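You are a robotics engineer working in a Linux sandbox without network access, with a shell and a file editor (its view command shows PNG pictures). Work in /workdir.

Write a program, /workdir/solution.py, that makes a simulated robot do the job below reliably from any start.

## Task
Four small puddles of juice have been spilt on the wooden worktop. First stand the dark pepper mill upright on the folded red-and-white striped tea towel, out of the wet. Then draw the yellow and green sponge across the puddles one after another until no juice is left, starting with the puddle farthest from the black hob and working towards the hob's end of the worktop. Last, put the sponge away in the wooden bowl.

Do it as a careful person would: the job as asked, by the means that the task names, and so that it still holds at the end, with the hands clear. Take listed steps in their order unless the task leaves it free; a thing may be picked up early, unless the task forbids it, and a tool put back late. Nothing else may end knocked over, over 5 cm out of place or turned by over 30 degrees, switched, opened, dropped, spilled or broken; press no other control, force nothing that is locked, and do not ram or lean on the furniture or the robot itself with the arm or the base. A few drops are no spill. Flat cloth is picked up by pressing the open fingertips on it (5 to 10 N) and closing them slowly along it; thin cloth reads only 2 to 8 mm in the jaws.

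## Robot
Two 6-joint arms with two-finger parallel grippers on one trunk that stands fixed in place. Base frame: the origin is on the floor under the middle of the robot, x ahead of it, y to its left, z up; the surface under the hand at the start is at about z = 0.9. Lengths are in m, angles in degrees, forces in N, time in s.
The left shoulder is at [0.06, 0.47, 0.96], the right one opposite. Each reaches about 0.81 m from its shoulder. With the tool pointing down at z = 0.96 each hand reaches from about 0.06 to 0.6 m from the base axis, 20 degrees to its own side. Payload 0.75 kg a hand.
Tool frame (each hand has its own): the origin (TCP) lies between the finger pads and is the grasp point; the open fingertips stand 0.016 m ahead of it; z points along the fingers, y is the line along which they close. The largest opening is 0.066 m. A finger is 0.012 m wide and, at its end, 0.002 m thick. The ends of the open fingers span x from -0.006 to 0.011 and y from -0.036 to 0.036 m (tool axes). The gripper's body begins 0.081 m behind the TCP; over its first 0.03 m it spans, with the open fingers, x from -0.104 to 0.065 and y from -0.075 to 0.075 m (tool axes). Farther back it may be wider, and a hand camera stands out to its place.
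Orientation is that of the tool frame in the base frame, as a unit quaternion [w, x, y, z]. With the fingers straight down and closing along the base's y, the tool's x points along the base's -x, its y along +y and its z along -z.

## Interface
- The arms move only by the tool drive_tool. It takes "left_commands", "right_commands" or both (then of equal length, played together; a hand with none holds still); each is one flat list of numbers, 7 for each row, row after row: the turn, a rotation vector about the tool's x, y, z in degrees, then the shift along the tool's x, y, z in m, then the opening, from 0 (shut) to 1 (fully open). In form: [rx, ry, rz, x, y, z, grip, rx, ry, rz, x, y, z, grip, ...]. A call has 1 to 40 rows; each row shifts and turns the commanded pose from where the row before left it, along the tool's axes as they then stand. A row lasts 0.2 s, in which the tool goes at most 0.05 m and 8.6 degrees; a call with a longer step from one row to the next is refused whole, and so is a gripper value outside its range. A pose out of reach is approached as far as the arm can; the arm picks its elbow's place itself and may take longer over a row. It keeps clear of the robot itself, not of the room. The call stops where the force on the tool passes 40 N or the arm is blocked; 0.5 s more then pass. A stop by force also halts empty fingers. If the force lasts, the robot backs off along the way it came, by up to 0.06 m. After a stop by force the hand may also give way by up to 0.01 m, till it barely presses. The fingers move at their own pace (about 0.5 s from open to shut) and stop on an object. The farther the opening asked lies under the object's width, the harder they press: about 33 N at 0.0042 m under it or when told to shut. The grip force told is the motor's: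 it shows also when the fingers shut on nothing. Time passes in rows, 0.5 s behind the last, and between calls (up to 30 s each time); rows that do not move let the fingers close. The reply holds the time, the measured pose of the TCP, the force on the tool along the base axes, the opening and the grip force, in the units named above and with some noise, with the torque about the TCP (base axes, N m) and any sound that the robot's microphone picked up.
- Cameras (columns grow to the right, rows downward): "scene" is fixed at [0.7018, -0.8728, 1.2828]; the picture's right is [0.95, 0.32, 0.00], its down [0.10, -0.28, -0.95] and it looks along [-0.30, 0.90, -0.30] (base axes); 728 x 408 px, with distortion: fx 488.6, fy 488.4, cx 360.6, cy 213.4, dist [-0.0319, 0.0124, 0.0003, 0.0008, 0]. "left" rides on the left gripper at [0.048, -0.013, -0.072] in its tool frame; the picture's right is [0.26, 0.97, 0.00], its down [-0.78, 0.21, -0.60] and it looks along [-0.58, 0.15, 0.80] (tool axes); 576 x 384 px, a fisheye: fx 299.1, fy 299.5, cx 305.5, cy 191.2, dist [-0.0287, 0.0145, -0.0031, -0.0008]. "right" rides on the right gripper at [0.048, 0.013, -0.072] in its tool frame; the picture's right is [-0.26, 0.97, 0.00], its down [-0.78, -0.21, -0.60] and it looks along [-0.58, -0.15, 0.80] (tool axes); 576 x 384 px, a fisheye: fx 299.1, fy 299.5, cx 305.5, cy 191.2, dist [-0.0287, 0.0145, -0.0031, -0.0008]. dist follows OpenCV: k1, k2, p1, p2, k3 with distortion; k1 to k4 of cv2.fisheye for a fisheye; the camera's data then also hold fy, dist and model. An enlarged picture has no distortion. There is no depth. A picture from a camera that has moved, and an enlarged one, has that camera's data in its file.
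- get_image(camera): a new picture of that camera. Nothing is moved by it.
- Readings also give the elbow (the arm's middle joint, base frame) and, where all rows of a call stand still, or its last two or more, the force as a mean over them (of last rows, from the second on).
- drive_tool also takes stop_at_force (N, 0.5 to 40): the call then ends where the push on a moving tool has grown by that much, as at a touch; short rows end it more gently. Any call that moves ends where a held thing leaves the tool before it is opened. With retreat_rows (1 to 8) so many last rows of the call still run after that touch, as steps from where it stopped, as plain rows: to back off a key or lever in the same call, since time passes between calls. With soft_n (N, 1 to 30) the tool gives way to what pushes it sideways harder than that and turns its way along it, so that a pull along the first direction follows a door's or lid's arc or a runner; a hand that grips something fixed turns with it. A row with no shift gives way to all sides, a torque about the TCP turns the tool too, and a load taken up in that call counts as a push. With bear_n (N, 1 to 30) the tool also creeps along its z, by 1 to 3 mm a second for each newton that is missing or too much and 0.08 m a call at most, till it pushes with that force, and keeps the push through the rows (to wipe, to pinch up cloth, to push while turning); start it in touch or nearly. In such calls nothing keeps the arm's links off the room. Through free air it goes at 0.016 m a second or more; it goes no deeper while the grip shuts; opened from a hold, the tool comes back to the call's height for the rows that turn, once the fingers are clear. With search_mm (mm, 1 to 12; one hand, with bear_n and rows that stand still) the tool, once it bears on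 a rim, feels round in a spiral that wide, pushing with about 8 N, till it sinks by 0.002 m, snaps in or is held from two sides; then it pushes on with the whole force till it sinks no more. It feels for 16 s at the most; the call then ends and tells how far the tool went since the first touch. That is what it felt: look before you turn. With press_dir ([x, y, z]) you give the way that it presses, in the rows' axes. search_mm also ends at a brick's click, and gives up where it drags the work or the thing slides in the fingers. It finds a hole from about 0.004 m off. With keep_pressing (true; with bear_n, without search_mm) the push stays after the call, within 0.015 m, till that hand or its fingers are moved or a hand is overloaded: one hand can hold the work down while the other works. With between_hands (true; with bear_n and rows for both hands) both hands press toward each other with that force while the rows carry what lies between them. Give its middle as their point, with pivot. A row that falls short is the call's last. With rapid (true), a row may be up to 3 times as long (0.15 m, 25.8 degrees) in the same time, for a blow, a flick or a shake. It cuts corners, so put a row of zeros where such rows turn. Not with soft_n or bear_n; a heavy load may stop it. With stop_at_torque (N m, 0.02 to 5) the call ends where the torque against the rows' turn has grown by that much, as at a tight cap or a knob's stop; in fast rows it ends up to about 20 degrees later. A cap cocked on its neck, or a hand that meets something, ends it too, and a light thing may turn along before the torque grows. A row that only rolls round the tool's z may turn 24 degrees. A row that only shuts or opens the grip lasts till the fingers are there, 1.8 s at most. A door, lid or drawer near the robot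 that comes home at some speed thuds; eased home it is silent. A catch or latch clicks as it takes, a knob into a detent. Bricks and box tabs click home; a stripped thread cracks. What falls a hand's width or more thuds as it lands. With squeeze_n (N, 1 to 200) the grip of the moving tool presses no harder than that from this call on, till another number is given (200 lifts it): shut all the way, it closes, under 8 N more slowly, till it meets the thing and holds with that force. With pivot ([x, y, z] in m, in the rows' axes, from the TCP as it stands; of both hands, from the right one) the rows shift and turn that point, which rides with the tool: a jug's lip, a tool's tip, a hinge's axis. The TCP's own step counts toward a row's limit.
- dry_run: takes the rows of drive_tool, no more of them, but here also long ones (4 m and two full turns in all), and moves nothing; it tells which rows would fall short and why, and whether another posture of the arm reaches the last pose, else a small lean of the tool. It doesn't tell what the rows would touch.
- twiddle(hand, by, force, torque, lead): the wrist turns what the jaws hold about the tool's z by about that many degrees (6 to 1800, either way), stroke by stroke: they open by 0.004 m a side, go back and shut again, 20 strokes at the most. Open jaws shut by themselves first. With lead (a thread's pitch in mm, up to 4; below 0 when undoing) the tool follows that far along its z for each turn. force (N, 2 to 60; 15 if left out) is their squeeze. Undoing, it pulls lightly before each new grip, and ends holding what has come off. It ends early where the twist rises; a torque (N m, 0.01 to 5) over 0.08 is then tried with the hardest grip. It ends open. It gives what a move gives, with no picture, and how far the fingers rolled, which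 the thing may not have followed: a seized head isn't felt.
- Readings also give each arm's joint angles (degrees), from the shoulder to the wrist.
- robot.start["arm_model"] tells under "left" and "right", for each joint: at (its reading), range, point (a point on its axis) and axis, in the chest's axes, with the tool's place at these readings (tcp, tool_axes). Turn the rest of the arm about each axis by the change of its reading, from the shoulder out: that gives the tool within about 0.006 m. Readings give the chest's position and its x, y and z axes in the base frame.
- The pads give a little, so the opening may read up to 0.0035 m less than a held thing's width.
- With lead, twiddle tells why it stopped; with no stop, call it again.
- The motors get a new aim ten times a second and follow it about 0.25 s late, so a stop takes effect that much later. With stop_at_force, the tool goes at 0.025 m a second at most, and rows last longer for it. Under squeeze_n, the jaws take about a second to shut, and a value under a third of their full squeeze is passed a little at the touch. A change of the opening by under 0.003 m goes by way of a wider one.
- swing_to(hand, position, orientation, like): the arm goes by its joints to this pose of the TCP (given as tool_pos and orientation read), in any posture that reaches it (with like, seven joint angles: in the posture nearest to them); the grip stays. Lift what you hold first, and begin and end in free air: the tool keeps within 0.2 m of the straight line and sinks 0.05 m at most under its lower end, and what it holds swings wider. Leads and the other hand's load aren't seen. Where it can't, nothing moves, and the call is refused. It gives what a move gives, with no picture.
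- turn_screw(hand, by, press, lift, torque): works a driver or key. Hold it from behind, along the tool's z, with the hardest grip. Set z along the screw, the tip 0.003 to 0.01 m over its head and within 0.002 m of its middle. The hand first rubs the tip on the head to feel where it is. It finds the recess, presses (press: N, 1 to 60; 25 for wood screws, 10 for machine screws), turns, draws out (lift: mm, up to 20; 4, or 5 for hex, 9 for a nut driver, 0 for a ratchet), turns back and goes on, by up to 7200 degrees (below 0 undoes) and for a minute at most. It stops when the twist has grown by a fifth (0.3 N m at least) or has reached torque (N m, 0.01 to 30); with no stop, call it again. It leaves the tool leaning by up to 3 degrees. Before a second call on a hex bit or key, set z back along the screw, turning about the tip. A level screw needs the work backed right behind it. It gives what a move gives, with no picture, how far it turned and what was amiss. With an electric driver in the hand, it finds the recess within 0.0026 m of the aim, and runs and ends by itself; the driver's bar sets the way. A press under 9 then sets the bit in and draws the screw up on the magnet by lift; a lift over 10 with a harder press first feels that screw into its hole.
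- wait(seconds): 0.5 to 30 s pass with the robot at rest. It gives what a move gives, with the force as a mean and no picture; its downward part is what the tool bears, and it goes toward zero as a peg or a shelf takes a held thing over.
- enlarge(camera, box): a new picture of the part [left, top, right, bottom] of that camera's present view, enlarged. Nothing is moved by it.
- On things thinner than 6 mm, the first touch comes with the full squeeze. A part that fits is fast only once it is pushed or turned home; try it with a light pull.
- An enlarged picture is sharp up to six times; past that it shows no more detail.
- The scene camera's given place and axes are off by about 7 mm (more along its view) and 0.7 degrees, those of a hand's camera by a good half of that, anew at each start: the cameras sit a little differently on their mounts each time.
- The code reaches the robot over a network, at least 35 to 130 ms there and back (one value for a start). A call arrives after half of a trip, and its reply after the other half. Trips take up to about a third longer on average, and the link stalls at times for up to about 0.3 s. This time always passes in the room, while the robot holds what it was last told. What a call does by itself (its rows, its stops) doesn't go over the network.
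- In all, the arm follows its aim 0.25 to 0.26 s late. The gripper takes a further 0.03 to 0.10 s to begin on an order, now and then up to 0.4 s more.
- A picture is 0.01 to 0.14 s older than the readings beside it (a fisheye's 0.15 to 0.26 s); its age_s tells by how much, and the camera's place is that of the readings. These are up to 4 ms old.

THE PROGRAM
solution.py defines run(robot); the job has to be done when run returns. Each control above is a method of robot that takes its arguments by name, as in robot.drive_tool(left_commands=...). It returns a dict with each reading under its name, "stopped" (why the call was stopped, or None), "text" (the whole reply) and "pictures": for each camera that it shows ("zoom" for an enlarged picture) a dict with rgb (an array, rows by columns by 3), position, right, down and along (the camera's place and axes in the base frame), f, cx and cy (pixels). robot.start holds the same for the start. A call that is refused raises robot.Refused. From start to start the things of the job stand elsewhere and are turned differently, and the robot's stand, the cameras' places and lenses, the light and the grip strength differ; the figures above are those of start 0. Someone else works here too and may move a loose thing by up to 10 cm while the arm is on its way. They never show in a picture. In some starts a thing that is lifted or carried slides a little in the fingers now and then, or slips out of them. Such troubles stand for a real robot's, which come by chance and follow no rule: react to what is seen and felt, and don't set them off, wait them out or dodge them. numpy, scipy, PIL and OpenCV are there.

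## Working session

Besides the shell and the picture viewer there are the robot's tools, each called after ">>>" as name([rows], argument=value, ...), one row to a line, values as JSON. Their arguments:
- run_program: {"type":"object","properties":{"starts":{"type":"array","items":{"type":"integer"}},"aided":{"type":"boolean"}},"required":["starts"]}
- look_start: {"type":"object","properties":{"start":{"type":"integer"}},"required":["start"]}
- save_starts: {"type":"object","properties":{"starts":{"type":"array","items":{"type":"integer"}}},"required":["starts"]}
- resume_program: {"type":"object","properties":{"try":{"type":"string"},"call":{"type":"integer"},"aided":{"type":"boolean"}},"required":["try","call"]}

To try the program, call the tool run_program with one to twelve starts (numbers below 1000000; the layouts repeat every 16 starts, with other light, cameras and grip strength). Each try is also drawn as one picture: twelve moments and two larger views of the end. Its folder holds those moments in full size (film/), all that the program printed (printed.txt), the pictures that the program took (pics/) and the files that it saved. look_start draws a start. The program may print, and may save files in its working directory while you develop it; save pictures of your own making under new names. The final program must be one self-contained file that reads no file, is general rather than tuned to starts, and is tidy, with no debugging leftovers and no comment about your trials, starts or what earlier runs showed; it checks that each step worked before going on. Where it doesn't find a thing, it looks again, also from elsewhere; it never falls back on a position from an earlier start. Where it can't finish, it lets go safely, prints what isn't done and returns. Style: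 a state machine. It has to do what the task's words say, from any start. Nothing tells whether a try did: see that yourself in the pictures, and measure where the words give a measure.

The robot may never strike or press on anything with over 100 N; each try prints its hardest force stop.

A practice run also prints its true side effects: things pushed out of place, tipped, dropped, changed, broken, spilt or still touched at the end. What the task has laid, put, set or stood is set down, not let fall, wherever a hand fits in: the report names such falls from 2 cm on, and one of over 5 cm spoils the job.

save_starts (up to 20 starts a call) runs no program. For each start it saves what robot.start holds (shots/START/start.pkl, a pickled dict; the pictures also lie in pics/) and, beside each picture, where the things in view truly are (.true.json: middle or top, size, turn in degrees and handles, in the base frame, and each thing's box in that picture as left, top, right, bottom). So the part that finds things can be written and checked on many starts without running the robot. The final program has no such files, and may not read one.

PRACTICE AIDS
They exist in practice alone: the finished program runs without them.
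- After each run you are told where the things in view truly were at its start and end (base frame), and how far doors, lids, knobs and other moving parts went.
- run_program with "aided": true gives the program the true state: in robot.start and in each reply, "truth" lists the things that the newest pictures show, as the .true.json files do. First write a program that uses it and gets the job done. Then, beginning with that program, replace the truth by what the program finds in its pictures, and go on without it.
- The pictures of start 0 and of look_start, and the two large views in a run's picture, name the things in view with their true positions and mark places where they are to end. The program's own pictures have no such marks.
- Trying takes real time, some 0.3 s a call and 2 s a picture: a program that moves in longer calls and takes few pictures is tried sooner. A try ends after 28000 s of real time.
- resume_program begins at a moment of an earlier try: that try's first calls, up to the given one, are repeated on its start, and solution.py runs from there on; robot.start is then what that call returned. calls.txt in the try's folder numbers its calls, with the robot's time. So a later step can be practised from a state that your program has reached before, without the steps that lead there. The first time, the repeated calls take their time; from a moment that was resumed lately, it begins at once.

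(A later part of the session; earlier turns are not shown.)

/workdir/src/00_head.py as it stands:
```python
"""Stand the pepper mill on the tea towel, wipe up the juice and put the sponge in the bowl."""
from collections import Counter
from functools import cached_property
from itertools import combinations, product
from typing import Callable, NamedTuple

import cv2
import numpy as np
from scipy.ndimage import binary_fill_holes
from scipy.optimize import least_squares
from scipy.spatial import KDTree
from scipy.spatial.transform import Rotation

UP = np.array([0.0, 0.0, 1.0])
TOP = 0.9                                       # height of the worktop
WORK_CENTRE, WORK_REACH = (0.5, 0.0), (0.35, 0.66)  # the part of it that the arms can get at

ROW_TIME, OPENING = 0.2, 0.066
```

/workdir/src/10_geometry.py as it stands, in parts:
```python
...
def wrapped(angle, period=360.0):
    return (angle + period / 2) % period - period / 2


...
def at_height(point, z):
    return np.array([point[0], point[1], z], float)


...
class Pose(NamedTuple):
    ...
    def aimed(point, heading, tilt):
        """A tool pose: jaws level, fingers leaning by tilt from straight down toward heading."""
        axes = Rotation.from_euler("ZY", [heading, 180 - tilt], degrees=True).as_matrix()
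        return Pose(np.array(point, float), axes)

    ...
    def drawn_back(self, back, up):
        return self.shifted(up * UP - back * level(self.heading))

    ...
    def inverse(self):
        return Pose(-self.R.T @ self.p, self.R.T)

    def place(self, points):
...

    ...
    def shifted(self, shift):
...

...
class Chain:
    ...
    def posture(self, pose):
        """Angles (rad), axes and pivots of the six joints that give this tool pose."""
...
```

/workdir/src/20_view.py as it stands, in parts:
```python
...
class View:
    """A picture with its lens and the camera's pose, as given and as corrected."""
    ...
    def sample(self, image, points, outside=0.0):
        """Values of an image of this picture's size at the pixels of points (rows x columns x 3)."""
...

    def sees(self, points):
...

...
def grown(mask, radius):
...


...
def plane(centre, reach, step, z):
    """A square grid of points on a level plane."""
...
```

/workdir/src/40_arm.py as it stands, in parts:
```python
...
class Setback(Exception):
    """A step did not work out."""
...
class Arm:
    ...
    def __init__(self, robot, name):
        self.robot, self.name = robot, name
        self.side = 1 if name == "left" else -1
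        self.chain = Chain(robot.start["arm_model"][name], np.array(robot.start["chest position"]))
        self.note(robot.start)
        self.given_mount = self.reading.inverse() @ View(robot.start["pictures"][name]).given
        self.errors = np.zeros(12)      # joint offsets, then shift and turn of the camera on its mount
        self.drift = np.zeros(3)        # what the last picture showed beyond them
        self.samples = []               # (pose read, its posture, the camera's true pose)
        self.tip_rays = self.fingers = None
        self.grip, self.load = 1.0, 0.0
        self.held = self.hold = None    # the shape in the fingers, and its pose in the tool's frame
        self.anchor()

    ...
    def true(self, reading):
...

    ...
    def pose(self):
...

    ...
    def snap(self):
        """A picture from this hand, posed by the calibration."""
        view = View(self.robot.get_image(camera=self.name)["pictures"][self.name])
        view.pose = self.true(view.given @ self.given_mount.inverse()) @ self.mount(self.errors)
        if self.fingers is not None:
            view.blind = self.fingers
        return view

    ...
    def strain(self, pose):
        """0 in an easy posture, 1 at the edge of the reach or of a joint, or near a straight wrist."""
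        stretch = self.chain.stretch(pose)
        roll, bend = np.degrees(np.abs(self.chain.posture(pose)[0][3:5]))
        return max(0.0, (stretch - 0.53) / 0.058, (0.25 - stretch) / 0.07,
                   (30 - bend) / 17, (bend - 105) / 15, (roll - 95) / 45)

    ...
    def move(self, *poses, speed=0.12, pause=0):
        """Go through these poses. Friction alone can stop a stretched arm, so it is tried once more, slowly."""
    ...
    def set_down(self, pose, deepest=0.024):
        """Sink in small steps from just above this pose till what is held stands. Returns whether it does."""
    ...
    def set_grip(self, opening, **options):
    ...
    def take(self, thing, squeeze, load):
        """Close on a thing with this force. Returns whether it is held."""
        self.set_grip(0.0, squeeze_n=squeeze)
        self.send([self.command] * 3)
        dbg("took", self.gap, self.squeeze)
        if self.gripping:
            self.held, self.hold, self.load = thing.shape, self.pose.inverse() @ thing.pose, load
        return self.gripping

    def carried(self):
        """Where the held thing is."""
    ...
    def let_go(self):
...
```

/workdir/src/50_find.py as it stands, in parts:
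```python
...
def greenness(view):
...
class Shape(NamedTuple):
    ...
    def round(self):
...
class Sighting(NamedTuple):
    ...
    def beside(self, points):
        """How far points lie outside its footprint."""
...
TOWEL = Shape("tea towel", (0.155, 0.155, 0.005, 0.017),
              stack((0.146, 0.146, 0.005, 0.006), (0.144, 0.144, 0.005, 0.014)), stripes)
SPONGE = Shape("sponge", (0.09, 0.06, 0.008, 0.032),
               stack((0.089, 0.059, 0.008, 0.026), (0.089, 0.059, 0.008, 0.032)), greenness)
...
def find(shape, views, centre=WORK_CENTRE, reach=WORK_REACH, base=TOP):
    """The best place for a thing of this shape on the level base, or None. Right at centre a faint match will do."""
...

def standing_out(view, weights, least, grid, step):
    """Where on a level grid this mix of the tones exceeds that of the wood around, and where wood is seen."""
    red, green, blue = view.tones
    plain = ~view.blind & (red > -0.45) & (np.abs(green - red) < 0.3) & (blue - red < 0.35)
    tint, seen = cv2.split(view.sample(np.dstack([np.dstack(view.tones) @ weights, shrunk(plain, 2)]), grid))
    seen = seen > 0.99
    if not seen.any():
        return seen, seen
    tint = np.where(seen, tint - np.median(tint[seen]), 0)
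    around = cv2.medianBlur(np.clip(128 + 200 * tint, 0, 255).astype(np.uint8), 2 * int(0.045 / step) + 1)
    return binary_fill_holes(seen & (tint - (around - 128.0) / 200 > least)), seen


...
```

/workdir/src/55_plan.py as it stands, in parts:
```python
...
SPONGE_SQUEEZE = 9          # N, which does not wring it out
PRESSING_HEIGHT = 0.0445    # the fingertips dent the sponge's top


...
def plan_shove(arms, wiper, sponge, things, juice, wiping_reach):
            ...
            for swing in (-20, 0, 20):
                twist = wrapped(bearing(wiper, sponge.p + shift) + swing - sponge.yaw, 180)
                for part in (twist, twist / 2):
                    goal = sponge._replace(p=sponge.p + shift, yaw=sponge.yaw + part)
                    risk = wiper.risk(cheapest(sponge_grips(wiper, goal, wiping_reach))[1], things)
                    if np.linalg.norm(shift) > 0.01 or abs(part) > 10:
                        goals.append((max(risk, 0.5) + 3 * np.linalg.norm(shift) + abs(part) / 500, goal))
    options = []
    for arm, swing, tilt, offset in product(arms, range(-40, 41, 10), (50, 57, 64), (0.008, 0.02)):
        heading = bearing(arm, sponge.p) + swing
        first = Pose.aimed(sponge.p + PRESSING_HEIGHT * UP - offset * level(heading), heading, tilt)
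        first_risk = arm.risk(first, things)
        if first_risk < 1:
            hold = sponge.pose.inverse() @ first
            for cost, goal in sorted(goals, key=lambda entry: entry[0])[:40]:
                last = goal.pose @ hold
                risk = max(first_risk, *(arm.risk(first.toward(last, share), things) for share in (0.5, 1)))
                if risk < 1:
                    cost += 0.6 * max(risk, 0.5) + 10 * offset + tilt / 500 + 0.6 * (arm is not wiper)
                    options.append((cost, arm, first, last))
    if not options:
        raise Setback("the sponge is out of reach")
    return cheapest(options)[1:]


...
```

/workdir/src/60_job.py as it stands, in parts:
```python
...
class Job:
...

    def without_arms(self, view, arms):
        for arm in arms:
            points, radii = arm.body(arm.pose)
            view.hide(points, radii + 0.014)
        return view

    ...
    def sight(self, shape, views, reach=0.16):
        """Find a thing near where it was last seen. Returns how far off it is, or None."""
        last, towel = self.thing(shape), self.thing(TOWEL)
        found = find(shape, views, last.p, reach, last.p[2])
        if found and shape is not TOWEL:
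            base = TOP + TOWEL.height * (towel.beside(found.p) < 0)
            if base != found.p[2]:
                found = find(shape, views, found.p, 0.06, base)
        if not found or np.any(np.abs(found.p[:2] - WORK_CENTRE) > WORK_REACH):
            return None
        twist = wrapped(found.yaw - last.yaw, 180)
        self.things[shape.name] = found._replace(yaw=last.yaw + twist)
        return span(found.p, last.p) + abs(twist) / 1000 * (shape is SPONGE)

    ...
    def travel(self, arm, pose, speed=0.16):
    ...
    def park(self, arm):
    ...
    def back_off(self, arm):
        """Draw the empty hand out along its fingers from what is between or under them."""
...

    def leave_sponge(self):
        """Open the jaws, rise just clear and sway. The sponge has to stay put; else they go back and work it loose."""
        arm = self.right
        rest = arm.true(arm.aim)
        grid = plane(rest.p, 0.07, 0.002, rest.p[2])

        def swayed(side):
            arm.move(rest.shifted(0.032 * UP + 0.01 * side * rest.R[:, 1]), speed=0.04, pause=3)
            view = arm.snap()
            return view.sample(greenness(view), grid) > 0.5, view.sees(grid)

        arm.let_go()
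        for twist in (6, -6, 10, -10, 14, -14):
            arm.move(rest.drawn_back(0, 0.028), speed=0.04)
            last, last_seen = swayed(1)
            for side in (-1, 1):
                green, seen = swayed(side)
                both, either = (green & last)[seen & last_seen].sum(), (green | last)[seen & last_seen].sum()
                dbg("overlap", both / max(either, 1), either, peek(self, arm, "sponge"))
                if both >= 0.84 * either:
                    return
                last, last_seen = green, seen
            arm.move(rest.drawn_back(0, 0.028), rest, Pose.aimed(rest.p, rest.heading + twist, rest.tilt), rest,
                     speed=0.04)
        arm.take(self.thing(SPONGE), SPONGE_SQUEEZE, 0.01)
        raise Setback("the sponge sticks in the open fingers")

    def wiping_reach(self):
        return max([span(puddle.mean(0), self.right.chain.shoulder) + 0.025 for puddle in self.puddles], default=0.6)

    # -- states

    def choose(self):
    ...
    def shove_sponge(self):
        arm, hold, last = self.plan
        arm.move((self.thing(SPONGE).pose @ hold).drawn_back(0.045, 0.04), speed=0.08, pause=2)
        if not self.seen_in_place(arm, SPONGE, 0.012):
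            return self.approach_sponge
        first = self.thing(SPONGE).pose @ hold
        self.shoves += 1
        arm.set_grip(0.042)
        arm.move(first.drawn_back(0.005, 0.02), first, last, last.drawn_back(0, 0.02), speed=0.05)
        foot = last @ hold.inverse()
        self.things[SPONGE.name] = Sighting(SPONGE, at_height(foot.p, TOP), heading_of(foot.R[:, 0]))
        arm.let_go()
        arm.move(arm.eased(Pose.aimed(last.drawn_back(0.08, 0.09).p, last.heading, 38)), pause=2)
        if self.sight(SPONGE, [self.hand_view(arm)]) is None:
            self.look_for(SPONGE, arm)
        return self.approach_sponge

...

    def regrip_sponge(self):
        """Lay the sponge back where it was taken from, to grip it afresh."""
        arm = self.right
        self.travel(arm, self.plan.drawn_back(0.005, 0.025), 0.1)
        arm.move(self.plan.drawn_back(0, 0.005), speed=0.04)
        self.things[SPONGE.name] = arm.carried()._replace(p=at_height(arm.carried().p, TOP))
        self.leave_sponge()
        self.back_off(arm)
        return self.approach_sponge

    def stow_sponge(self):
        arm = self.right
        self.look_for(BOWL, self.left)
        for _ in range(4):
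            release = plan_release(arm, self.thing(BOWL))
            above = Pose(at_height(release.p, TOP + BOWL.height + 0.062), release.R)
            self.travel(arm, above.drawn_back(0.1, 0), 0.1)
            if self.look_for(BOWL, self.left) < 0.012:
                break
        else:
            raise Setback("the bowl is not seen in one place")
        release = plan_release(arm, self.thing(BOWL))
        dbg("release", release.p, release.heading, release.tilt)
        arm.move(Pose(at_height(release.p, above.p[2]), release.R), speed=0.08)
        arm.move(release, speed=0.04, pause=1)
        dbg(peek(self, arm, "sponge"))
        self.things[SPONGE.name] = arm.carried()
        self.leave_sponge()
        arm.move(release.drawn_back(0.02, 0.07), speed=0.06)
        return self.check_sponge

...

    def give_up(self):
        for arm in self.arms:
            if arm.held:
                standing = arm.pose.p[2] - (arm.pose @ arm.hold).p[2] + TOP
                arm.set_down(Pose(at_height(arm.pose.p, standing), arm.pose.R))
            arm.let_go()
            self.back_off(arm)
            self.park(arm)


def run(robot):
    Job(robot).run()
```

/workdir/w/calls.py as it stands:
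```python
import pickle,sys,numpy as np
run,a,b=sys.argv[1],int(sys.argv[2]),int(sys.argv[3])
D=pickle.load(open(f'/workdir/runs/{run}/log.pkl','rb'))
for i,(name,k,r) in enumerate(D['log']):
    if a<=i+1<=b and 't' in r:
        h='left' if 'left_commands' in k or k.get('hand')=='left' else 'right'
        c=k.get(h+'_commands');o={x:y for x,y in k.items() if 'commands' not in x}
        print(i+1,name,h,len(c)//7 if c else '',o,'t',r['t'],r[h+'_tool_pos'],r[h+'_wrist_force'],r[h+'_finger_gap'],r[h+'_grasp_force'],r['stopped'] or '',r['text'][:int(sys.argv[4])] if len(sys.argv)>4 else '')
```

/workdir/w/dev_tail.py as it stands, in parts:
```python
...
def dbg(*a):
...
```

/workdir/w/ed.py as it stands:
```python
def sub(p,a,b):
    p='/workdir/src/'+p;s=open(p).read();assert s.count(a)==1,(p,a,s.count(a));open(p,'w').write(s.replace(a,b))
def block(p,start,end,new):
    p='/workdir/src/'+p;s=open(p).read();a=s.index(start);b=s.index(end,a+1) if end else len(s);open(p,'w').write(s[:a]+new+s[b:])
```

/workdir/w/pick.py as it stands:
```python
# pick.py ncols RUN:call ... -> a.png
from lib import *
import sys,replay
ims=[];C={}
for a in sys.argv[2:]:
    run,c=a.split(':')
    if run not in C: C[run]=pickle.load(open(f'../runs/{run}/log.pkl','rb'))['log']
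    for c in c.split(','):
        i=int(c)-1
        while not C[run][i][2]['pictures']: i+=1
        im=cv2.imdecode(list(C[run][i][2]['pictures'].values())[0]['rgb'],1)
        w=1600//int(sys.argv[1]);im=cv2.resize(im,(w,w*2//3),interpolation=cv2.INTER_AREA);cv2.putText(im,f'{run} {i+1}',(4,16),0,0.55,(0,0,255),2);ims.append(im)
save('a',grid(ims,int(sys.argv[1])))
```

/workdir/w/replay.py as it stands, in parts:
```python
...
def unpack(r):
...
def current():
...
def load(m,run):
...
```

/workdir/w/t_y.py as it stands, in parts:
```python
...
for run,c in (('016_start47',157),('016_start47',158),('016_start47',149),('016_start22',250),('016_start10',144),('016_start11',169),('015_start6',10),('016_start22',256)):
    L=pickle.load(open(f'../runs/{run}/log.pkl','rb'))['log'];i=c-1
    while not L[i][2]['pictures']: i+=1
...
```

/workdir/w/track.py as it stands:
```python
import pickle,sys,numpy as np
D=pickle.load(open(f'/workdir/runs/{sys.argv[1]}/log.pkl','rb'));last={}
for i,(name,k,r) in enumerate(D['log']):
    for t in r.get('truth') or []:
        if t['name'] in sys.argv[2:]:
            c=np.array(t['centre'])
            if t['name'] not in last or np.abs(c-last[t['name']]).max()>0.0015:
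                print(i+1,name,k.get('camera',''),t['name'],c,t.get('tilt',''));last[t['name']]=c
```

```bash
cd /workdir && sed -i "s/print(' '.join(out))/t=' '.join(out);t=re.sub(r'\\\\d+:WIPE \\\\d+:CHECK_PUDDLE left','W',t);t=re.sub(r'(\\\\d+:APPROACH_SPONGE \\\\d+:RECOVER ){3,}','...LOOP ',t);t=t.replace('APPROACH_','A_').replace('SPONGE','SP').replace('sponge','s').replace('overlap','ov').replace('q0.','.');print(t[:1500])/" w/brief.sh && w/brief.sh 018
```

```text
#### 018_start100: wipe: the right arm was stopped|wipe: the right arm was stopped|wipe: the right arm was stopped|wipe: the right arm was stopped|wipe: the right arm was stopped|wipe: the right arm was stopped|wipe: the right arm was stopped|wipe: the right arm was stopped|wipe: the right arm was stopped|wipe: the right arm was stopped|wipe: the right arm was stopped|wipe: the right arm was stopped|wipe: the right 
2:SURVEY mill.72 towel.65 s.91 bowl.8 27:A_MILL mill.69 30:GRIP_MILL mill.87 dz-0.6 took0.056/33.0 37:CARRY_MILL towel.55 44:PLACE_MILL 58:CHECK_MILL towel.29 mill.59 61:A_SP plan1.935r s.99 64:SHOVE_SP s.97 s.98 74:A_SP plan0.466r sq1.0 76:GRIP_SP s.96 dz-0.2 took0.0473/5.7 87:WIPE 92:RECOVER 92:WIPE 96:RECOVER 96:WIPE 100:RECOVER 100:WIPE 104:RECOVER 104:WIPE 108:RECOVER 108:WIPE 112:RECOVER 112:WIPE 116:RECOVER 116:WIPE 120:RECOVER 120:WIPE 124:RECOVER 124:WIPE 128:RECOVER 128:WIPE 132:RECOVER 132:WIPE 136:RECOVER 136:WIPE 140:RECOVER 140:WIPE 144:RECOVER 144:WIPE 148:RECOVER 148:WIPE 152:RECOVER 152:WIPE 156:RECOVER 156:WIPE 160:RECOVER 160:WIPE 164:RECOVER 164:WIPE 168:RECOVER 168:WIPE 172:RECOVER 172:WIPE 176:RECOVER 176:WIPE 180:RECOVER 180:WIPE 184:RECOVER 184:GIVE_UP cpu140.7
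#### 018_start101: Done.|
2:SURVEY mill.77 towel.56 s.95 bowl.83 27:A_MILL mill.68 30:GRIP_MILL mill.92 dz-0.1 took0.0557/22.1 37:CARRY_MILL towel.46 44:PLACE_MILL 55:CHECK_MILL towel.29 mill.66 58:A_SP plan0.467r s.96 61:GRIP_SP s.93 dz-0.7 took0.0449/7.1 W[0,0] W[0,0] W[0,0] W[0,0] 122:STOW_SP bowl.9 bowl.93 ov0.857 141:CHECK_SP bowl.64 green7404 145:INSPECT towel.3 mill.76 149:FINISH cpu106.6
#### 018_start102: Done.|
2:SURVEY mill.6 towel.48 s.78 bowl.83 27:A_MILL mill.5 30:GRIP_MILL mill.88 dz-1.0 took0.0556/20.2 37:CARRY_MILL towel.54 44:PLACE_MILL 58:CHECK_MILL towel.32 mill.62 61:A_SP plan2.561r s.92 64:SHOVE_SP s.86 s.91 74:A_SP plan2.631r s.98 76:SHOVE_SP s.87 s.94 86:A_SP plan2.473r s.97 88:SHOVE_SP s.86 s.99 98:A_SP plan2.983r s.98 100:SHOVE_SP s.86 s.97 110:A_SP plan3.592r s.94 112:SHOVE_SP s.89 s.95 122:A_SP plan3.982l s.67 125:SHOVE_SP s.64 s.59 135:A_SP plan0.459r s.95 138:GRIP_SP s.97 dz1.88 took0.0449/6.6 W[0,0] W[0,0] W[0,0] W[0,0] 197:STOW_SP bowl.75 bowl.85 ov0.710 ov0.950 218:CHECK_SP bowl.56 green8084 222:INSPECT towel.35 mill.57 226:FINISH cpu174.9
#### 018_start103: Done.|
2:SURVEY mill.65 towel.61 s.77 bowl.79 27:A_MILL mill.52 30:GRIP_MILL mill.92 dz1.08 took0.0552/33.5 37:CARRY_MILL towel.63 44:PLACE_MILL 57:CHECK_MILL towel.38 mill.6 60:A_SP plan1.243r s.97 63:SHOVE_SP s.92 s.87 73:A_SP plan0.069r s.95 75:GRIP_SP s.89 dz-0.4 took0.0499/6.1 W[0,0] W[0,0] W[0,0] W[0] 133:STOW_SP bowl.72 bowl.91 ov0.958 150:CHECK_SP bowl.63 green6772 154:INSPECT towel.44 mill.54 158:FINISH cpu123.1
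#### 018_start104: wipe: the right arm was stopped|wipe: the right arm was stopped|wipe: the right arm was stopped|wipe: the right arm was stopped|wipe: the right arm was stopped|wipe: the right arm was stopped|wipe: the right arm was stopped|wipe: the right arm was stopped|wipe: the right arm was stopped|wipe: the right arm was stopped|wipe: the right arm was stopped|wipe: the right arm was stopped|wipe: the right 
2:SURVEY mill.78 towel.65 s.96 bowl.85 27:A_MILL mill.72 30:GRIP_MILL mill.94 dz-1.2 took0.0565/27.8 39:CARRY_MILL towel.76 46:PLACE_MILL 59:CHECK_MILL towel.39 mill.75 62:A_SP plan0.505r s.89 65:GRIP_SP s.96 dz-0.4 took0.047/7.5 76:WIPE 81:RECOVER 81:WIPE 85:RECOVER 85:WIPE 89:RECOVER 89:WIPE 93:RECOVER 93:WIPE 97:RECOVER 97:WIPE 101:RECOVER 101:WIPE 105:RECOVER 105:WIPE 109:RECOVER 109:WIPE 113:RECOVER 113:WIPE 117:RECOVER 117:WIPE 121:RECOVER 121:WIPE 125:RECOVER 125:WIPE 129:RECOVER 129:WIPE 133:RECOVER 133:WIPE 137:RECOVER 137:WIPE 141:RECOVER 141:WIPE 145:RECOVER 145:WIPE 149:RECOVER 149:WIPE 153:RECOVER 153:WIPE 157:RECOVER 157:WIPE 161:RECOVER 161:WIPE 165:RECOVER 165:WIPE 169:RECOVER 169:WIPE 173:RECOVER 173:GIVE_UP cpu129.2
#### 018_start105: wipe: the right arm was stopped|wipe: the right arm was stopped|wipe: the right arm was stopped|wipe: the right arm was stopped|wipe: the right arm was stopped|wipe: the right arm was stopped|wipe: the right arm was stopped|wipe: the right arm was stopped|wipe: the right arm was stopped|wipe: the right arm was stopped|wipe: the right arm was stopped|wipe: the right arm was stopped|wipe: the right 
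2:SURVEY mill.63 towel.52 s.85 bowl.8 27:A_MILL mill.63 30:GRIP_MILL mill.98 dz-1.0 took0.0565/27.9 37:CARRY_MILL towel.51 44:PLACE_MILL 57:CHECK_MILL towel.34 mill.59 60:A_SP plan1.582r s.97 63:SHOVE_SP s.96 s.96 73:A_SP plan0.391r s.96 75:GRIP_SP s.92 dz-2.3 took0.0459/6.6 86:WIPE 91:RECOVER 91:WIPE 95:RECOVER 95:WIPE 99:RECOVER 99:WIPE 103:RECOVER 103:WIPE 107:RECOVER 107:WIPE 111:RECOVER 111:WIPE 115:RECOVER 115:WIPE 119:RECOVER 119:WIPE 123:RECOVER 123:WIPE 127:RECOVER 127:WIPE 131:RECOVER 131:WIPE 135:RECOVER 135:WIPE 139:RECOVER 139:WIPE 143:RECOVER 143:WIPE 147:RECOVER 147:WIPE 151:RECOVER 151:WIPE 155:RECOVER 155:WIPE 159:RECOVER 159:WIPE 163:RECOVER 163:WIPE 167:RECOVER 167:WIPE 171:RECOVER 171:WIPE 175:RECOVER 175:WIPE 179:RECOVER 179:WIPE 183:RECOVER 183:GIVE_UP cpu140.9
#### 018_start106: Done.|
2:SURVEY mill.67 towel.69 s.9 bowl.87 27:A_MILL mill.71 30:GRIP_MILL mill.94 dz0.17 took0.0553/31.6 37:CARRY_MILL towel.64 44:PLACE_MILL 57:CHECK_MILL towel.48 mill.64 60:A_SP plan0.530r s.84 63:GRIP_SP s.84 dz0.44 took0.0506/5.2 W[0,0] W[0,0] W[0,0] W[0,0] 126:STOW_SP bowl.87 bowl.89 ov0.942 145:CHECK_SP bowl.64 green7016 149:INSPECT towel.49 mill.73 153:FINISH cpu111.4
#### 018_start107: Done.|
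2:SURVEY mill.7 towel.6 s.85 bowl.79 27:A_MILL mill.72 30:GRIP_MILL mill.86 dz0.82 took0.0558/30.2 38:CARRY_MILL towel.6 45:PLACE_MILL 58:CHECK_MILL towel.36 mill.64 61:A_SP plan0.642r s.96 64:GRIP_SP s.93 dz-0.4 took0.0471/6.3 W[0,0] W[0,0] W[0,0] W[0,0] 125:STOW_SP bowl.86 bowl.87 ov0.879 144:CHECK_SP bowl.75 green7592 148:INSPECT towel.4 mill.69 152:FINISH cpu111.9
```

```bash
cd /workdir && python3 - <<'E'
import pickle
for run,idx in (('100',range(85,94)),('104',range(74,82)),('105',range(84,92))):
    L=pickle.load(open(f'/workdir/runs/018_start{run}/log.pkl','rb'))['log']
    for i in idx:
        r=L[i][2];t=r['text']
        if 'right_tool_pos' in r: print(run,i+1,L[i][0],len(L[i][1].get('right_commands',[]))//7,r['right_tool_pos'],r['right_joint angles'],(r['stopped'] or '')[:90],[l[55:190] for l in t.split('\n') if 'reach' in l or 'short' in l])
E
grep " plan " runs/018_start102/notes.txt | cut -c1-140; python3 w/track.py 018_start102 sponge | cut -c1-150 | head -20
```

```text
100 86 drive_tool 4 [0.5705, -0.0509, 0.9393] [50.2, 46.6, 0.0, 54.9, -50.4, 53.6, 74.7]  []
100 88 drive_tool 5 [0.5392, -0.0811, 0.9656] [46.4, 39.8, 0.0, 53.8, -25.8, 64.7, 54.9]  []
100 89 drive_tool 35 [0.3587, -0.057, 0.965] [56.9, 50.2, 0.0, 30.4, -7.8, 115.4, 175.1]  ['an: row 23 (row 23: joint 6 at its end (1 is at the shoulder); short by 0.007 m and 4.0 degrees)']
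100 90 swing_to 0 [0.3592, -0.0561, 0.964] [56.9, 50.2, 0.0, 30.6, -7.7, 115.0, 175.1]  []
100 91 drive_tool 22 [0.3588, -0.0563, 0.9681] [56.9, 50.2, 0.0, 29.8, -7.7, 115.6, 175.1]  ['an: row 1 (row 1: joint 6 at its end (1 is at the shoulder); short by 0.006 m and 1.0 degrees)']
100 92 swing_to 0 [0.3588, -0.0562, 0.9683] [56.9, 50.2, 0.0, 29.7, -7.7, 115.6, 175.1]  []
100 93 drive_tool 16 [0.3583, -0.056, 0.967] [56.8, 50.1, 0.0, 30.0, -7.3, 115.5, 175.4]  ['an: row 1 (row 1: joint 6 at its end (1 is at the shoulder); short by 0.004 m and 1.0 degrees)']
100 94 swing_to 0 [0.3589, -0.056, 0.9652] [56.8, 50.1, 0.0, 30.4, -7.3, 115.1, 175.4]  []
104 75 drive_tool 4 [0.6079, -0.1714, 0.9472] [40.9, 45.0, 0.0, 53.7, -46.3, 66.7, 81.0]  []
104 77 drive_tool 4 [0.5971, -0.1824, 0.9693] [38.0, 43.0, 0.0, 48.4, -32.9, 73.7, 69.6]  []
104 78 drive_tool 32 [0.4055, -0.1568, 0.9383] [46.8, 53.1, 0.0, 35.5, -13.3, 125.1, 159.7]  ['an: row 19 (row 19: joint 5 at its end (1 is at the shoulder); short by 0.015 m and 7.0 degrees)']
104 79 swing_to 0 [0.4055, -0.1569, 0.9384] [46.8, 53.1, 0.0, 35.5, -13.3, 125.1, 159.7]  []
104 80 drive_tool 26 [0.3998, -0.1522, 0.9369] [46.7, 53.4, 0.0, 35.0, -10.6, 125.7, 163.7]  ['an: row 4 (row 4: joint 5 at its end (1 is at the shoulder); short by 0.003 m and 2.0 degrees)']
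104 81 swing_to 0 [0.4001, -0.1513, 0.9369] [46.8, 53.4, 0.0, 34.8, -10.4, 125.5, 163.9]  []
104 82 drive_tool 15 [0.3988, -0.1501, 0.9376] [46.7, 53.4, 0.0, 34.7, -9.7, 125.7, 164.8]  ['an: row 1 (row 1: joint 5 at its end (1 is at the shoulder); short by 0.005 m and 2.0 degrees)']
105 85 drive_tool 4 [0.5481, -0.0968, 0.9492] [49.4, 42.8, 0.0, 56.4, -44.2, 66.6, 79.8]  []
105 87 drive_tool 4 [0.5379, -0.1089, 0.9707] [46.5, 40.1, 0.0, 52.7, -30.9, 72.3, 69.1]  []
105 88 drive_tool 33 [0.3821, -0.1331, 0.9427] [50.1, 52.6, 0.0, 35.0, -11.1, 125.5, 156.2]  ['an: row 19 (row 19: joint 5 at its end (1 is at the shoulder); short by 0.006 m and 4.0 degrees)']
105 89 swing_to 0 [0.3822, -0.1329, 0.9426] [50.1, 52.6, 0.0, 35.0, -11.0, 125.4, 156.3]  []
105 90 drive_tool 27 [0.3762, -0.1303, 0.9388] [49.7, 52.7, 0.0, 35.6, -7.6, 125.4, 161.7]  ['an: row 5 (row 5: joint 5 at its end (1 is at the shoulder); short by 0.003 m and 2.0 degrees)']
105 91 swing_to 0 [0.3767, -0.1294, 0.9383] [49.7, 52.7, 0.0, 35.5, -7.5, 125.1, 161.7]  []
105 92 drive_tool 16 [0.3669, -0.1272, 0.9315] [48.5, 53.3, 0.0, 36.3, -0.8, 126.0, 172.1]  ['an: row 5 (row 5: joint 5 at its end (1 is at the shoulder); short by 0.006 m and 5.0 degrees)']
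[61] plan 2.5618 right [0.6229 0.0288 0.9445] 41.5297 64.0 (array([ 0.558, -0.05 ,  0.944]), 5.206537964785647)
[74] plan 2.6311 right [0.6283 0.0271 0.9445] 41.1611 64.0 (array([ 0.564, -0.046,  0.944]), -11.954006944272983)
[86] plan 2.4734 right [0.6388 0.0214 0.9445] 40.3197 64.0 (array([ 0.574, -0.052,  0.944]), -9.304982851280027)
[98] plan 2.9838 right [0.64   0.0162 0.9445] 39.9595 64.0 (array([ 0.545, -0.032,  0.944]), 2.200058647161531)
[110] plan 3.5929 right [0.6371 0.0256 0.9445] 40.64 64.0 (array([ 0.542, -0.05 ,  0.944]), -3.6322561402501443)
[122] plan 3.982 left [0.6478 0.0437 0.9445] -15.7285 57.0 (array([ 0.563, -0.041,  0.944]), -69.01111740960896)
[135] plan 0.4596 right [ 0.5677 -0.055   0.928 ] 59.7985 38.0 None
1 swing_to  sponge [0.64  0.052 0.916] 
70 drive_tool  sponge [0.646 0.051 0.916] 
82 drive_tool  sponge [0.657 0.045 0.916] 
94 drive_tool  sponge [0.658 0.039 0.916] 
106 drive_tool  sponge [0.656 0.049 0.916] 
118 drive_tool  sponge [0.659 0.051 0.916] 
131 drive_tool  sponge [ 0.575 -0.041  0.916] 
143 drive_tool  sponge [ 0.573 -0.04   0.916] 
148 drive_tool  sponge [ 0.571 -0.045  0.947] 
150 drive_tool  sponge [0.426 0.103 0.935] 
151 drive_tool  sponge [0.428 0.107 0.916] 
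152 drive_tool  sponge [0.493 0.061 0.917] 
154 drive_tool  sponge [0.433 0.108 0.917] 
155 drive_tool  sponge [0.425 0.104 0.942] 
156 drive_tool  sponge [ 0.406 -0.047  0.947] 
162 drive_tool  sponge [0.424 0.012 0.936] 
163 drive_tool  sponge [0.426 0.017 0.916] 
164 drive_tool  sponge [ 0.518 -0.037  0.917] 
166 drive_tool  sponge [0.429 0.015 0.917] 
167 drive_tool  sponge [0.425 0.012 0.942] 
```

```bash
cd /workdir && python3 w/calls.py 018_start102 66 73 | cut -c1-110; python3 w/calls.py 018_start102 78 84 | cut -c1-110; python3 w/calls.py 016_start22 66 73 | cut -c1-110; cd w; python3 pick.py 4 018_start102:64,66,74,78 016_start22:64,66,74,78; grep "find sponge" ../runs/018_start102/notes.txt | head -8;  grep "find sponge" ../runs/016_start22/notes.txt | head -4
```

```text
67 drive_tool right 1 {} t 155.1 [0.5843, 0.0116, 0.9776] [3.0, 2.2, 5.5] 0.0421 0.0  
68 drive_tool right 6 {} t 156.9 [0.6117, 0.037, 0.9588] [-20.6, -22.1, -2.1] 0.0421 0.1  
69 drive_tool right 4 {} t 158.4 [0.6157, 0.0428, 0.9455] [-20.0, -18.1, 3.3] 0.0421 0.0  
70 drive_tool right 16 {} t 162.2 [0.5553, -0.0335, 0.9448] [14.8, 17.3, -6.0] 0.0421 0.1  
71 drive_tool right 4 {} t 163.6 [0.5548, -0.0321, 0.9672] [0.0, -2.8, -8.4] 0.0421 0.0  
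72 drive_tool right 1 {} t 164.5 [0.5547, -0.032, 0.9677] [1.3, 0.7, -8.7] 0.0662 0.0  
73 drive_tool right 8 {} t 166.7 [0.4769, -0.0434, 1.0375] [1.3, 0.2, -7.4] 0.0662 0.1  
79 drive_tool right 1 {} t 182.4 [0.5916, 0.0078, 0.978] [-1.8, -1.4, 5.2] 0.0421 0.2  
80 drive_tool right 6 {} t 184.3 [0.6179, 0.0356, 0.9584] [-23.7, -22.2, -0.6] 0.0421 0.1  
81 drive_tool right 4 {} t 185.7 [0.6218, 0.0403, 0.9451] [-20.3, -20.5, 4.0] 0.0421 0.0  
82 drive_tool right 23 {} t 190.9 [0.5602, -0.0303, 0.9416] [-14.6, -23.7, 1.6] 0.0421 0.0  
83 drive_tool right 4 {} t 192.3 [0.5605, -0.0301, 0.9667] [-1.0, -2.3, -8.8] 0.0421 0.1  
84 drive_tool right 1 {} t 193.3 [0.5604, -0.0302, 0.9684] [1.8, 2.2, -7.5] 0.0659 0.0  
67 drive_tool right 1 {} t 144.8 [0.5848, 0.0096, 0.9773] [4.7, 4.2, 5.1] 0.042 0.0  
68 drive_tool right 6 {} t 146.6 [0.6098, 0.0374, 0.9601] [-22.7, -21.3, -0.9] 0.042 0.0  
69 drive_tool right 4 {} t 148.1 [0.6135, 0.0425, 0.9455] [-20.8, -20.0, 3.6] 0.042 0.1  
70 drive_tool right 16 {} t 151.9 [0.5548, -0.033, 0.9491] [13.7, 16.8, -5.0] 0.042 0.0  
71 drive_tool right 4 {} t 153.2 [0.5546, -0.0322, 0.9679] [0.3, -1.8, -7.6] 0.042 0.1  
72 drive_tool right 1 {} t 154.2 [0.5547, -0.0322, 0.9687] [2.8, 2.3, -7.3] 0.066 0.1  
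73 drive_tool right 8 {} t 156.3 [0.4762, -0.0467, 1.0392] [-1.7, -2.2, -8.5] 0.066 0.0  
[27] find sponge 11 [0.6379 0.0421 0.9   ] 92 0.78
[64] find sponge 1 [0.6372 0.0408 0.9   ] 91 0.92
[66] find sponge 1 [0.6352 0.0395 0.9   ] 91 0.86
[74] find sponge 1 [0.6434 0.0403 0.9   ] 92 0.91
[76] find sponge 1 [0.6432 0.0397 0.9   ] 93 0.98
[78] find sponge 1 [0.6409 0.0385 0.9   ] 92 0.87
[86] find sponge 1 [0.654  0.0344 0.9   ] 87 0.94
[88] find sponge 1 [0.6539 0.0341 0.9   ] 87 0.97
[27] find sponge 11 [0.6379 0.0419 0.9   ] 91 0.8
[64] find sponge 1 [0.6374 0.0406 0.9   ] 91 0.95
[66] find sponge 1 [0.6349 0.0393 0.9   ] 91 0.89
[74] find sponge 1 [ 0.5842 -0.0498  0.9   ] 55 0.93
```

View /workdir/w/a.png

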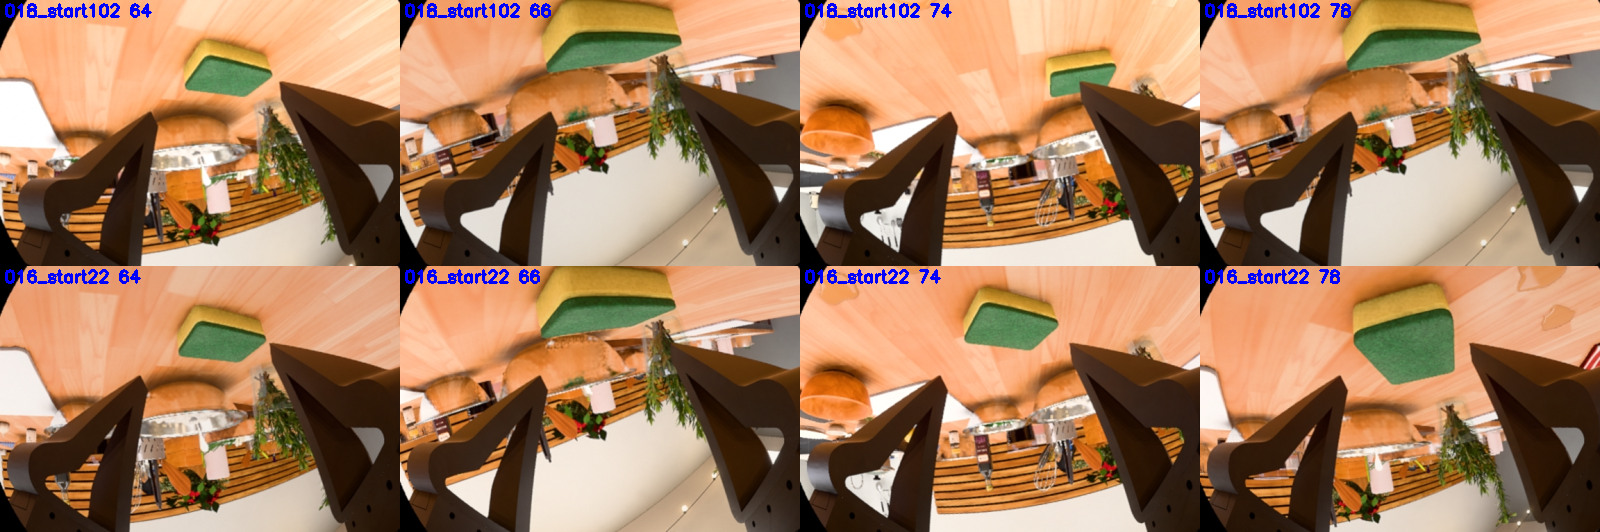

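```bash
cd /workdir/w && python3 - <<'E'
from ed import *
sub('40_arm.py','''        if self.gripping:
            self.held,''','''        if self.gripping:
            thing = thing._replace(yaw=self.pose.heading + wrapped(thing.yaw - self.pose.heading, 180))
            self.held,''')
sub('40_arm.py','''        roll, bend = np.degrees(np.abs(self.chain.posture(pose)[0][3:5]))
        return max(0.0, (stretch - 0.53) / 0.058, (0.25 - stretch) / 0.07,
                   (30 - bend) / 17, (bend - 105) / 15, (roll - 95) / 45)''','''        roll, bend, twist = np.degrees(np.abs(self.chain.posture(pose)[0][3:]))
        return max(0.0, (stretch - 0.53) / 0.058, (0.25 - stretch) / 0.07,
                   (30 - bend) / 17, (bend - 105) / 15, (roll - 95) / 45, (twist - 120) / 40)''')
sub('55_plan.py','product(arms, range(-40, 41, 10), (50, 57, 64), (0.008, 0.02))','product(arms, range(-40, 41, 10), (50, 57, 64), (0.008, 0.018))')
sub('55_plan.py','''            hold = sponge.pose.inverse() @ first
''','''            hold = sponge.pose.inverse() @ first
            edge = sponge.beside(first.place([(0.008, y * SHOVING_GAP, 0.016) for y in (-0.5, 0.5)])).max()
            own = 70 * max(edge + 0.016, 0) + 5 * offset + tilt / 500 + 0.3 * (arm is not wiper)
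''')
sub('55_plan.py','''                    cost += 0.6 * max(risk, 0.5) + 10 * offset + tilt / 500 + 0.6 * (arm is not wiper)
                    options.append((cost, arm, first, last))''','''                    options.append((cost + own + 0.6 * max(risk, 0.5), arm, first, last))''')
sub('55_plan.py','''PRESSING_HEIGHT = 0.0445    # the fingertips dent the sponge's top
''','''PRESSING_HEIGHT = 0.044     # the fingertips dent the sponge's top
SHOVING_GAP = 0.042
''')
sub('60_job.py','''        self.shoves += 1
        arm.set_grip(0.042)
        arm.move(first.drawn_back(0.005, 0.02), first, last, last.drawn_back(0, 0.02), speed=0.05)
''','''        deeper = -0.0015 * min(self.shoves, 2) * UP
        self.shoves += 1
        arm.set_grip(SHOVING_GAP)
        arm.move(first.drawn_back(0, 0.018), first.shifted(deeper), last.shifted(deeper), last.drawn_back(0, 0.02),
                 speed=0.05)
''')
block('60_job.py','    def leave_sponge','    def wiping_reach','''    def leave_sponge(self):
        """Open the jaws, rise just clear and sway. The sponge has to stay put; else they go back and work it loose."""
        arm = self.right
        rest = arm.true(arm.aim)

        def swayed(side):
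            arm.move(rest.shifted(0.032 * UP + 0.01 * side * rest.R[:, 1]), speed=0.04, pause=3)
            return arm.snap()

        arm.let_go()
        for twist in (6, -6, 10, -10, 14, -14):
            arm.move(rest.drawn_back(0, 0.028), speed=0.04)
            views = [swayed(1)]
            for side in (-1, 1):
                views.append(swayed(side))
                if sponge_stayed(views[-2:], rest.p):
                    return
            arm.move(rest.drawn_back(0, 0.028), rest, Pose.aimed(rest.p, rest.heading + twist, rest.tilt), rest,
                     speed=0.04)
        arm.take(self.thing(SPONGE), SPONGE_SQUEEZE, 0.01)
        raise Setback("the sponge sticks in the open fingers")

    def lay_sponge_back(self):
        """Lay the sponge down where it was taken from."""
        arm = self.right
        self.travel(arm, self.plan.drawn_back(0.005, 0.025), 0.1)
        arm.move(self.plan.drawn_back(0, 0.005), speed=0.04)
        self.things[SPONGE.name] = arm.carried()._replace(p=at_height(arm.carried().p, TOP))
        self.leave_sponge()
        self.back_off(arm)

''')
block('60_job.py','    def regrip_sponge','    def stow_sponge','''    def regrip_sponge(self):
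        self.lay_sponge_back()
        return self.approach_sponge

''')
block('60_job.py','    def give_up','def run(robot)','''    def give_up(self):
        """Put down what is held and take the hands away."""
        with suppress(Setback):
            if self.right.held:
                self.lay_sponge_back()
        with suppress(Setback):
            if self.left.held:
                foot = self.left.carried().p
                self.left.set_down(self.left.pose.shifted((self.level_at(foot) - foot[2]) * UP))
        for arm in self.arms:
            with suppress(Setback):
                arm.let_go()
                self.back_off(arm)
                self.park(arm)


''')
sub('60_job.py','''        last, towel = self.thing(shape), self.thing(TOWEL)
        found = find(shape, views, last.p, reach, last.p[2])
        if found and shape is not TOWEL:
            base = TOP + TOWEL.height * (towel.beside(found.p) < 0)
            if base != found.p[2]:
                found = find(shape, views, found.p, 0.06, base)
''','''        last = self.thing(shape)
        found = find(shape, views, last.p, reach, last.p[2])
        if found and shape is not TOWEL and self.level_at(found.p) != found.p[2]:
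            found = find(shape, views, found.p, 0.06, self.level_at(found.p))
''')
sub('60_job.py','''    def without_arms(''','''    def level_at(self, point):
        return TOP + TOWEL.height * (self.thing(TOWEL).beside(point) < 0)

    def without_arms(''')
sub('00_head.py','from functools','from contextlib import suppress\nfrom functools')
sub('50_find.py','def standing_out(','''def sponge_stayed(views, near):
    """Whether the sponge's green top lies in the same place near this point in two pictures."""
    overlaps = []
    for depth in (0.0, 0.006, 0.012):
        grid = plane(near, 0.07, 0.002, near[2] - depth)
        seen = views[0].sees(grid) & views[1].sees(grid)
        first, second = (seen & (view.sample(greenness(view), grid) > 0.5) for view in views)
        overlaps.append(((first & second).sum() + 1) / ((first | second).sum() + 1))
    dbg("overlap", max(overlaps), np.round(overlaps, 2))
    return max(overlaps) > 0.86


def standing_out(''')
E
cd ..; w/build.sh; cd w; cat > t_o.py <<'E'
from lib import *
import replay,re
m=replay.current();out=[];m.dbg=lambda *a:out.append(a[2])
for run in ('017_start47','017_start10','017_start11','018_start101','018_start102','018_start107'):
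    D=pickle.load(open(f'../runs/{run}/log.pkl','rb'));L=D['log'];res=[]
    for l in open(f'../runs/{run}/notes.txt'):
        if 'overlap' in l:
            c=int(l[1:l.index(']')]);old=float(l.split()[2]);pics=[i for i in range(c-7,c) if L[i][0]=='get_image' and L[i-1][0]=='drive_tool'][-2:]
            V=[m.View(replay.unpack(L[i][2])['pictures']['right']) for i in pics]
            for v in V: v.blind=m.grown(v.rgb.max(2)<0,1)
            p=np.array(L[pics[0]-1][2]['right_tool_pos'])-[0,0,0.032]
            m.sponge_stayed(V,p);res.append(f'{old:.2f}>{out[-1].max():.2f}')
    print(run,*res)
E
python3 t_o.py
```

```text
017_start47 0.98>0.93 0.96>0.93 0.98>0.93 0.96>0.92 0.97>0.92 0.77>0.65
017_start10 0.92>0.88 0.93>0.88 0.94>0.89 0.70>0.78 0.71>0.80 0.94>0.89 0.97>0.90 0.70>0.77 0.68>0.75 0.95>0.88 0.97>0.92
017_start11 0.94>0.83 0.94>0.82 0.93>0.82 0.59>0.61 0.62>0.67 0.94>0.84 0.57>0.65 0.59>0.64 0.93>0.84 0.93>0.83 0.94>0.87 0.94>0.83 0.62>0.64 0.64>0.67 0.64>0.63 0.64>0.67 0.93>0.84 0.62>0.45 0.61>0.54 0.94>0.83 0.93>0.87 0.94>0.84 0.92>0.84 0.95>0.84 0.94>0.82 0.66>0.71 0.68>0.77 0.64>0.69 0.66>0.76 0.94>0.84
018_start101 0.86>0.91
018_start102 0.71>0.84 0.95>0.94
018_start107 0.88>0.88
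```

>>> run_program(starts=[116,120,121,118])

```text
start 116: the program ran to its end; ended at 317 s after 154 calls; force stops 0; side effects: none; picture: runs/019_start116/film.png
truly, at the start (base frame, m): pepper mill middle [0.582, 0.272, 0.937], turned -40.0 degrees; folded tea towel middle [0.395, 0.482, 0.908], turned 166.0 degrees; sponge middle [0.596, -0.048, 0.916]; wooden bowl middle [0.572, -0.246, 0.931], turned -86.0 degrees; head of the pepper mill middle [0.582, 0.272, 1.004], turned to 0.0 degrees (shut 0.0, open 360.0); tied bunch of rosemary middle [0.659, 0.323, 1.055], turned -89.0 degrees; faceted glass middle [0.672, 0.313, 0.948], turned -40.0 degrees
truly, at the end (base frame, m): pepper mill middle [0.397, 0.48, 0.954], turned -18.0 degrees; folded tea towel middle [0.395, 0.482, 0.908], turned 166.0 degrees; sponge middle [0.568, -0.246, 0.937]; wooden bowl middle [0.572, -0.246, 0.931], turned -86.0 degrees; head of the pepper mill middle [0.397, 0.48, 1.021], turned to -0.0 degrees (shut 0.0, open 360.0); kitchen scale tare button middle [0.534, -0.525, 0.919], slid to -0.0 (shut 0.0, open 0.002); ramekin middle [0.57, -0.66, 0.923], turned -90.0 degrees
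truly, parts that move: head of the pepper mill turns from 0 (shut) to 360 (open) degrees: 0 at the start, 0 to 0 on the way, -0 at the end; kitchen scale tare button slides from 0 (shut) to 2 (open) mm: -0 at the start, -0 to -0 on the way, -0 at the end; right double base unit door turns from 0 (shut) to 108 (open) degrees: 0 at the start, 0 to 0 on the way, 0 at the end
Done.

start 120: the program ran to its end; ended at 661 s after 315 calls; force stops 0; side effects: folded tea towel was pushed out of place; folded tea towel is still touched; picture: runs/019_start120/film.png
truly, at the start (base frame, m): pepper mill middle [0.582, 0.122, 0.937], turned -40.0 degrees; folded tea towel middle [0.401, 0.2, 0.908], turned 118.0 degrees; sponge middle [0.622, -0.183, 0.916]; wooden bowl middle [0.575, -0.37, 0.931], turned -173.0 degrees; head of the pepper mill middle [0.582, 0.122, 1.004], turned to 0.0 degrees (shut 0.0, open 360.0)
truly, at the end (base frame, m): pepper mill middle [0.256, 0.288, 0.937], turned -52.0 degrees; folded tea towel middle [0.206, 0.378, 0.879], turned 123.0 degrees; sponge middle [0.622, -0.183, 0.916]; wooden bowl middle [0.575, -0.37, 0.931], turned -173.0 degrees; head of the pepper mill middle [0.256, 0.288, 1.004], turned to 2.8 degrees (shut 0.0, open 360.0); top of the pepper mill middle [0.256, 0.288, 0.972], turned -52.0 degrees; kitchen scale tare button middle [0.534, -0.675, 0.919], slid to -0.0 (shut 0.0, open 0.002)
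truly, parts that move: head of the pepper mill turns from 0 (shut) to 360 (open) degrees: 0 at the start, -0.4 to 2.8 on the way, 2.8 at the end; kitchen scale tare button slides from 0 (shut) to 2 (open) mm: -0 at the start, -0 to -0 on the way, -0 at the end
carry_mill: the tea towel is not to be seen
carry_mill: the tea towel is not to be seen
carry_mill: the tea towel is not to be seen
carry_mill: the tea towel is not to be seen
carry_mill: the tea towel is not to be seen
carry_mill: the tea towel is not to be seen
carry_mill: the tea towel is not to be seen
carry_mill: the tea towel is not to be seen
carry_mill: the tea towel is not to be seen
carry_mill: the tea towel is not to be seen
carry_mill: the tea towel is not to be seen
carry_mill: the tea towel is not to be seen
carry_mill: the tea towel is not to be seen
carry_mill: the tea towel is not to be seen
carry_mill: the tea towel is not to be seen
carry_mill: the tea towel is not to be seen
carry_mill: the tea towel is not to be seen
carry_mill: the tea towel is not to be seen
carry_mill: the tea towel is not to be seen
carry_mill: the tea towel is not to be seen
carry_mill: the tea towel is not to be seen
carry_mill: the tea towel is not to be seen
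carry_mill: the tea towel is not to be seen
carry_mill: the tea towel is not to be seen
Not done: the pepper mill is not on the towel; not all juice is wiped up; the sponge is not in the bowl.

start 121: the program ran to its end; ended at 318 s after 150 calls; force stops 0; side effects: none; picture: runs/019_start121/film.png
truly, at the start (base frame, m): pepper mill middle [0.582, 0.122, 0.937], turned -40.0 degrees; folded tea towel middle [0.409, 0.296, 0.908], turned 23.0 degrees; sponge middle [0.563, -0.11, 0.916]; wooden bowl middle [0.471, -0.399, 0.931], turned -3.0 degrees; head of the pepper mill middle [0.582, 0.122, 1.004], turned to 0.0 degrees (shut 0.0, open 360.0)
truly, at the end (base frame, m): pepper mill middle [0.412, 0.292, 0.954], turned -34.0 degrees; folded tea towel middle [0.409, 0.296, 0.908], turned 23.0 degrees; sponge middle [0.468, -0.406, 0.94]; wooden bowl middle [0.471, -0.399, 0.931], turned -3.0 degrees; head of the pepper mill middle [0.412, 0.292, 1.021], turned to -0.0 degrees (shut 0.0, open 360.0); kitchen scale tare button middle [0.534, -0.675, 0.919], slid to -0.0 (shut 0.0, open 0.002)
truly, parts that move: head of the pepper mill turns from 0 (shut) to 360 (open) degrees: 0 at the start, 0 to 0 on the way, -0 at the end; kitchen scale tare button slides from 0 (shut) to 2 (open) mm: -0 at the start, -0 to -0 on the way, -0 at the end; right double base unit door turns from 0 (shut) to 108 (open) degrees: 0 at the start, 0 to 0 on the way, 0 at the end
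Done.

start 118: the program ran to its end; ended at 335 s after 154 calls; force stops 0; side effects: none; picture: runs/019_start118/film.png
truly, at the start (base frame, m): pepper mill middle [0.632, 0.172, 0.937], turned -40.0 degrees; folded tea towel middle [0.355, 0.323, 0.908], turned -15.0 degrees; sponge middle [0.64, 0.052, 0.916]; wooden bowl middle [0.618, -0.358, 0.931], turned -88.0 degrees
truly, at the end (base frame, m): pepper mill middle [0.344, 0.325, 0.954], turned -39.0 degrees; folded tea towel middle [0.355, 0.323, 0.908], turned -15.0 degrees; sponge middle [0.614, -0.359, 0.938]; wooden bowl middle [0.618, -0.358, 0.931], turned -89.0 degrees; head of the pepper mill middle [0.344, 0.325, 1.021], turned to 0.0 degrees (shut 0.0, open 360.0); kitchen scale tare button middle [0.584, -0.625, 0.919], slid to -0.0 (shut 0.0, open 0.002)
truly, parts that move: kitchen scale tare button slides from 0 (shut) to 2 (open) mm: -0 at the start, -0 to -0 on the way, -0 at the end; head of the pepper mill turns from 0 (shut) to 360 (open) degrees: 0 at the start, 0 to 0 on the way, 0 at the end; right double base unit door turns from 0 (shut) to 108 (open) degrees: 0 at the start, 0 to 0 on the way, 0 at the end; top drawer slides from 0 (shut) to 495 (open) mm: 0 at the start, 0 to 0 on the way, 0 at the end
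Done.
```

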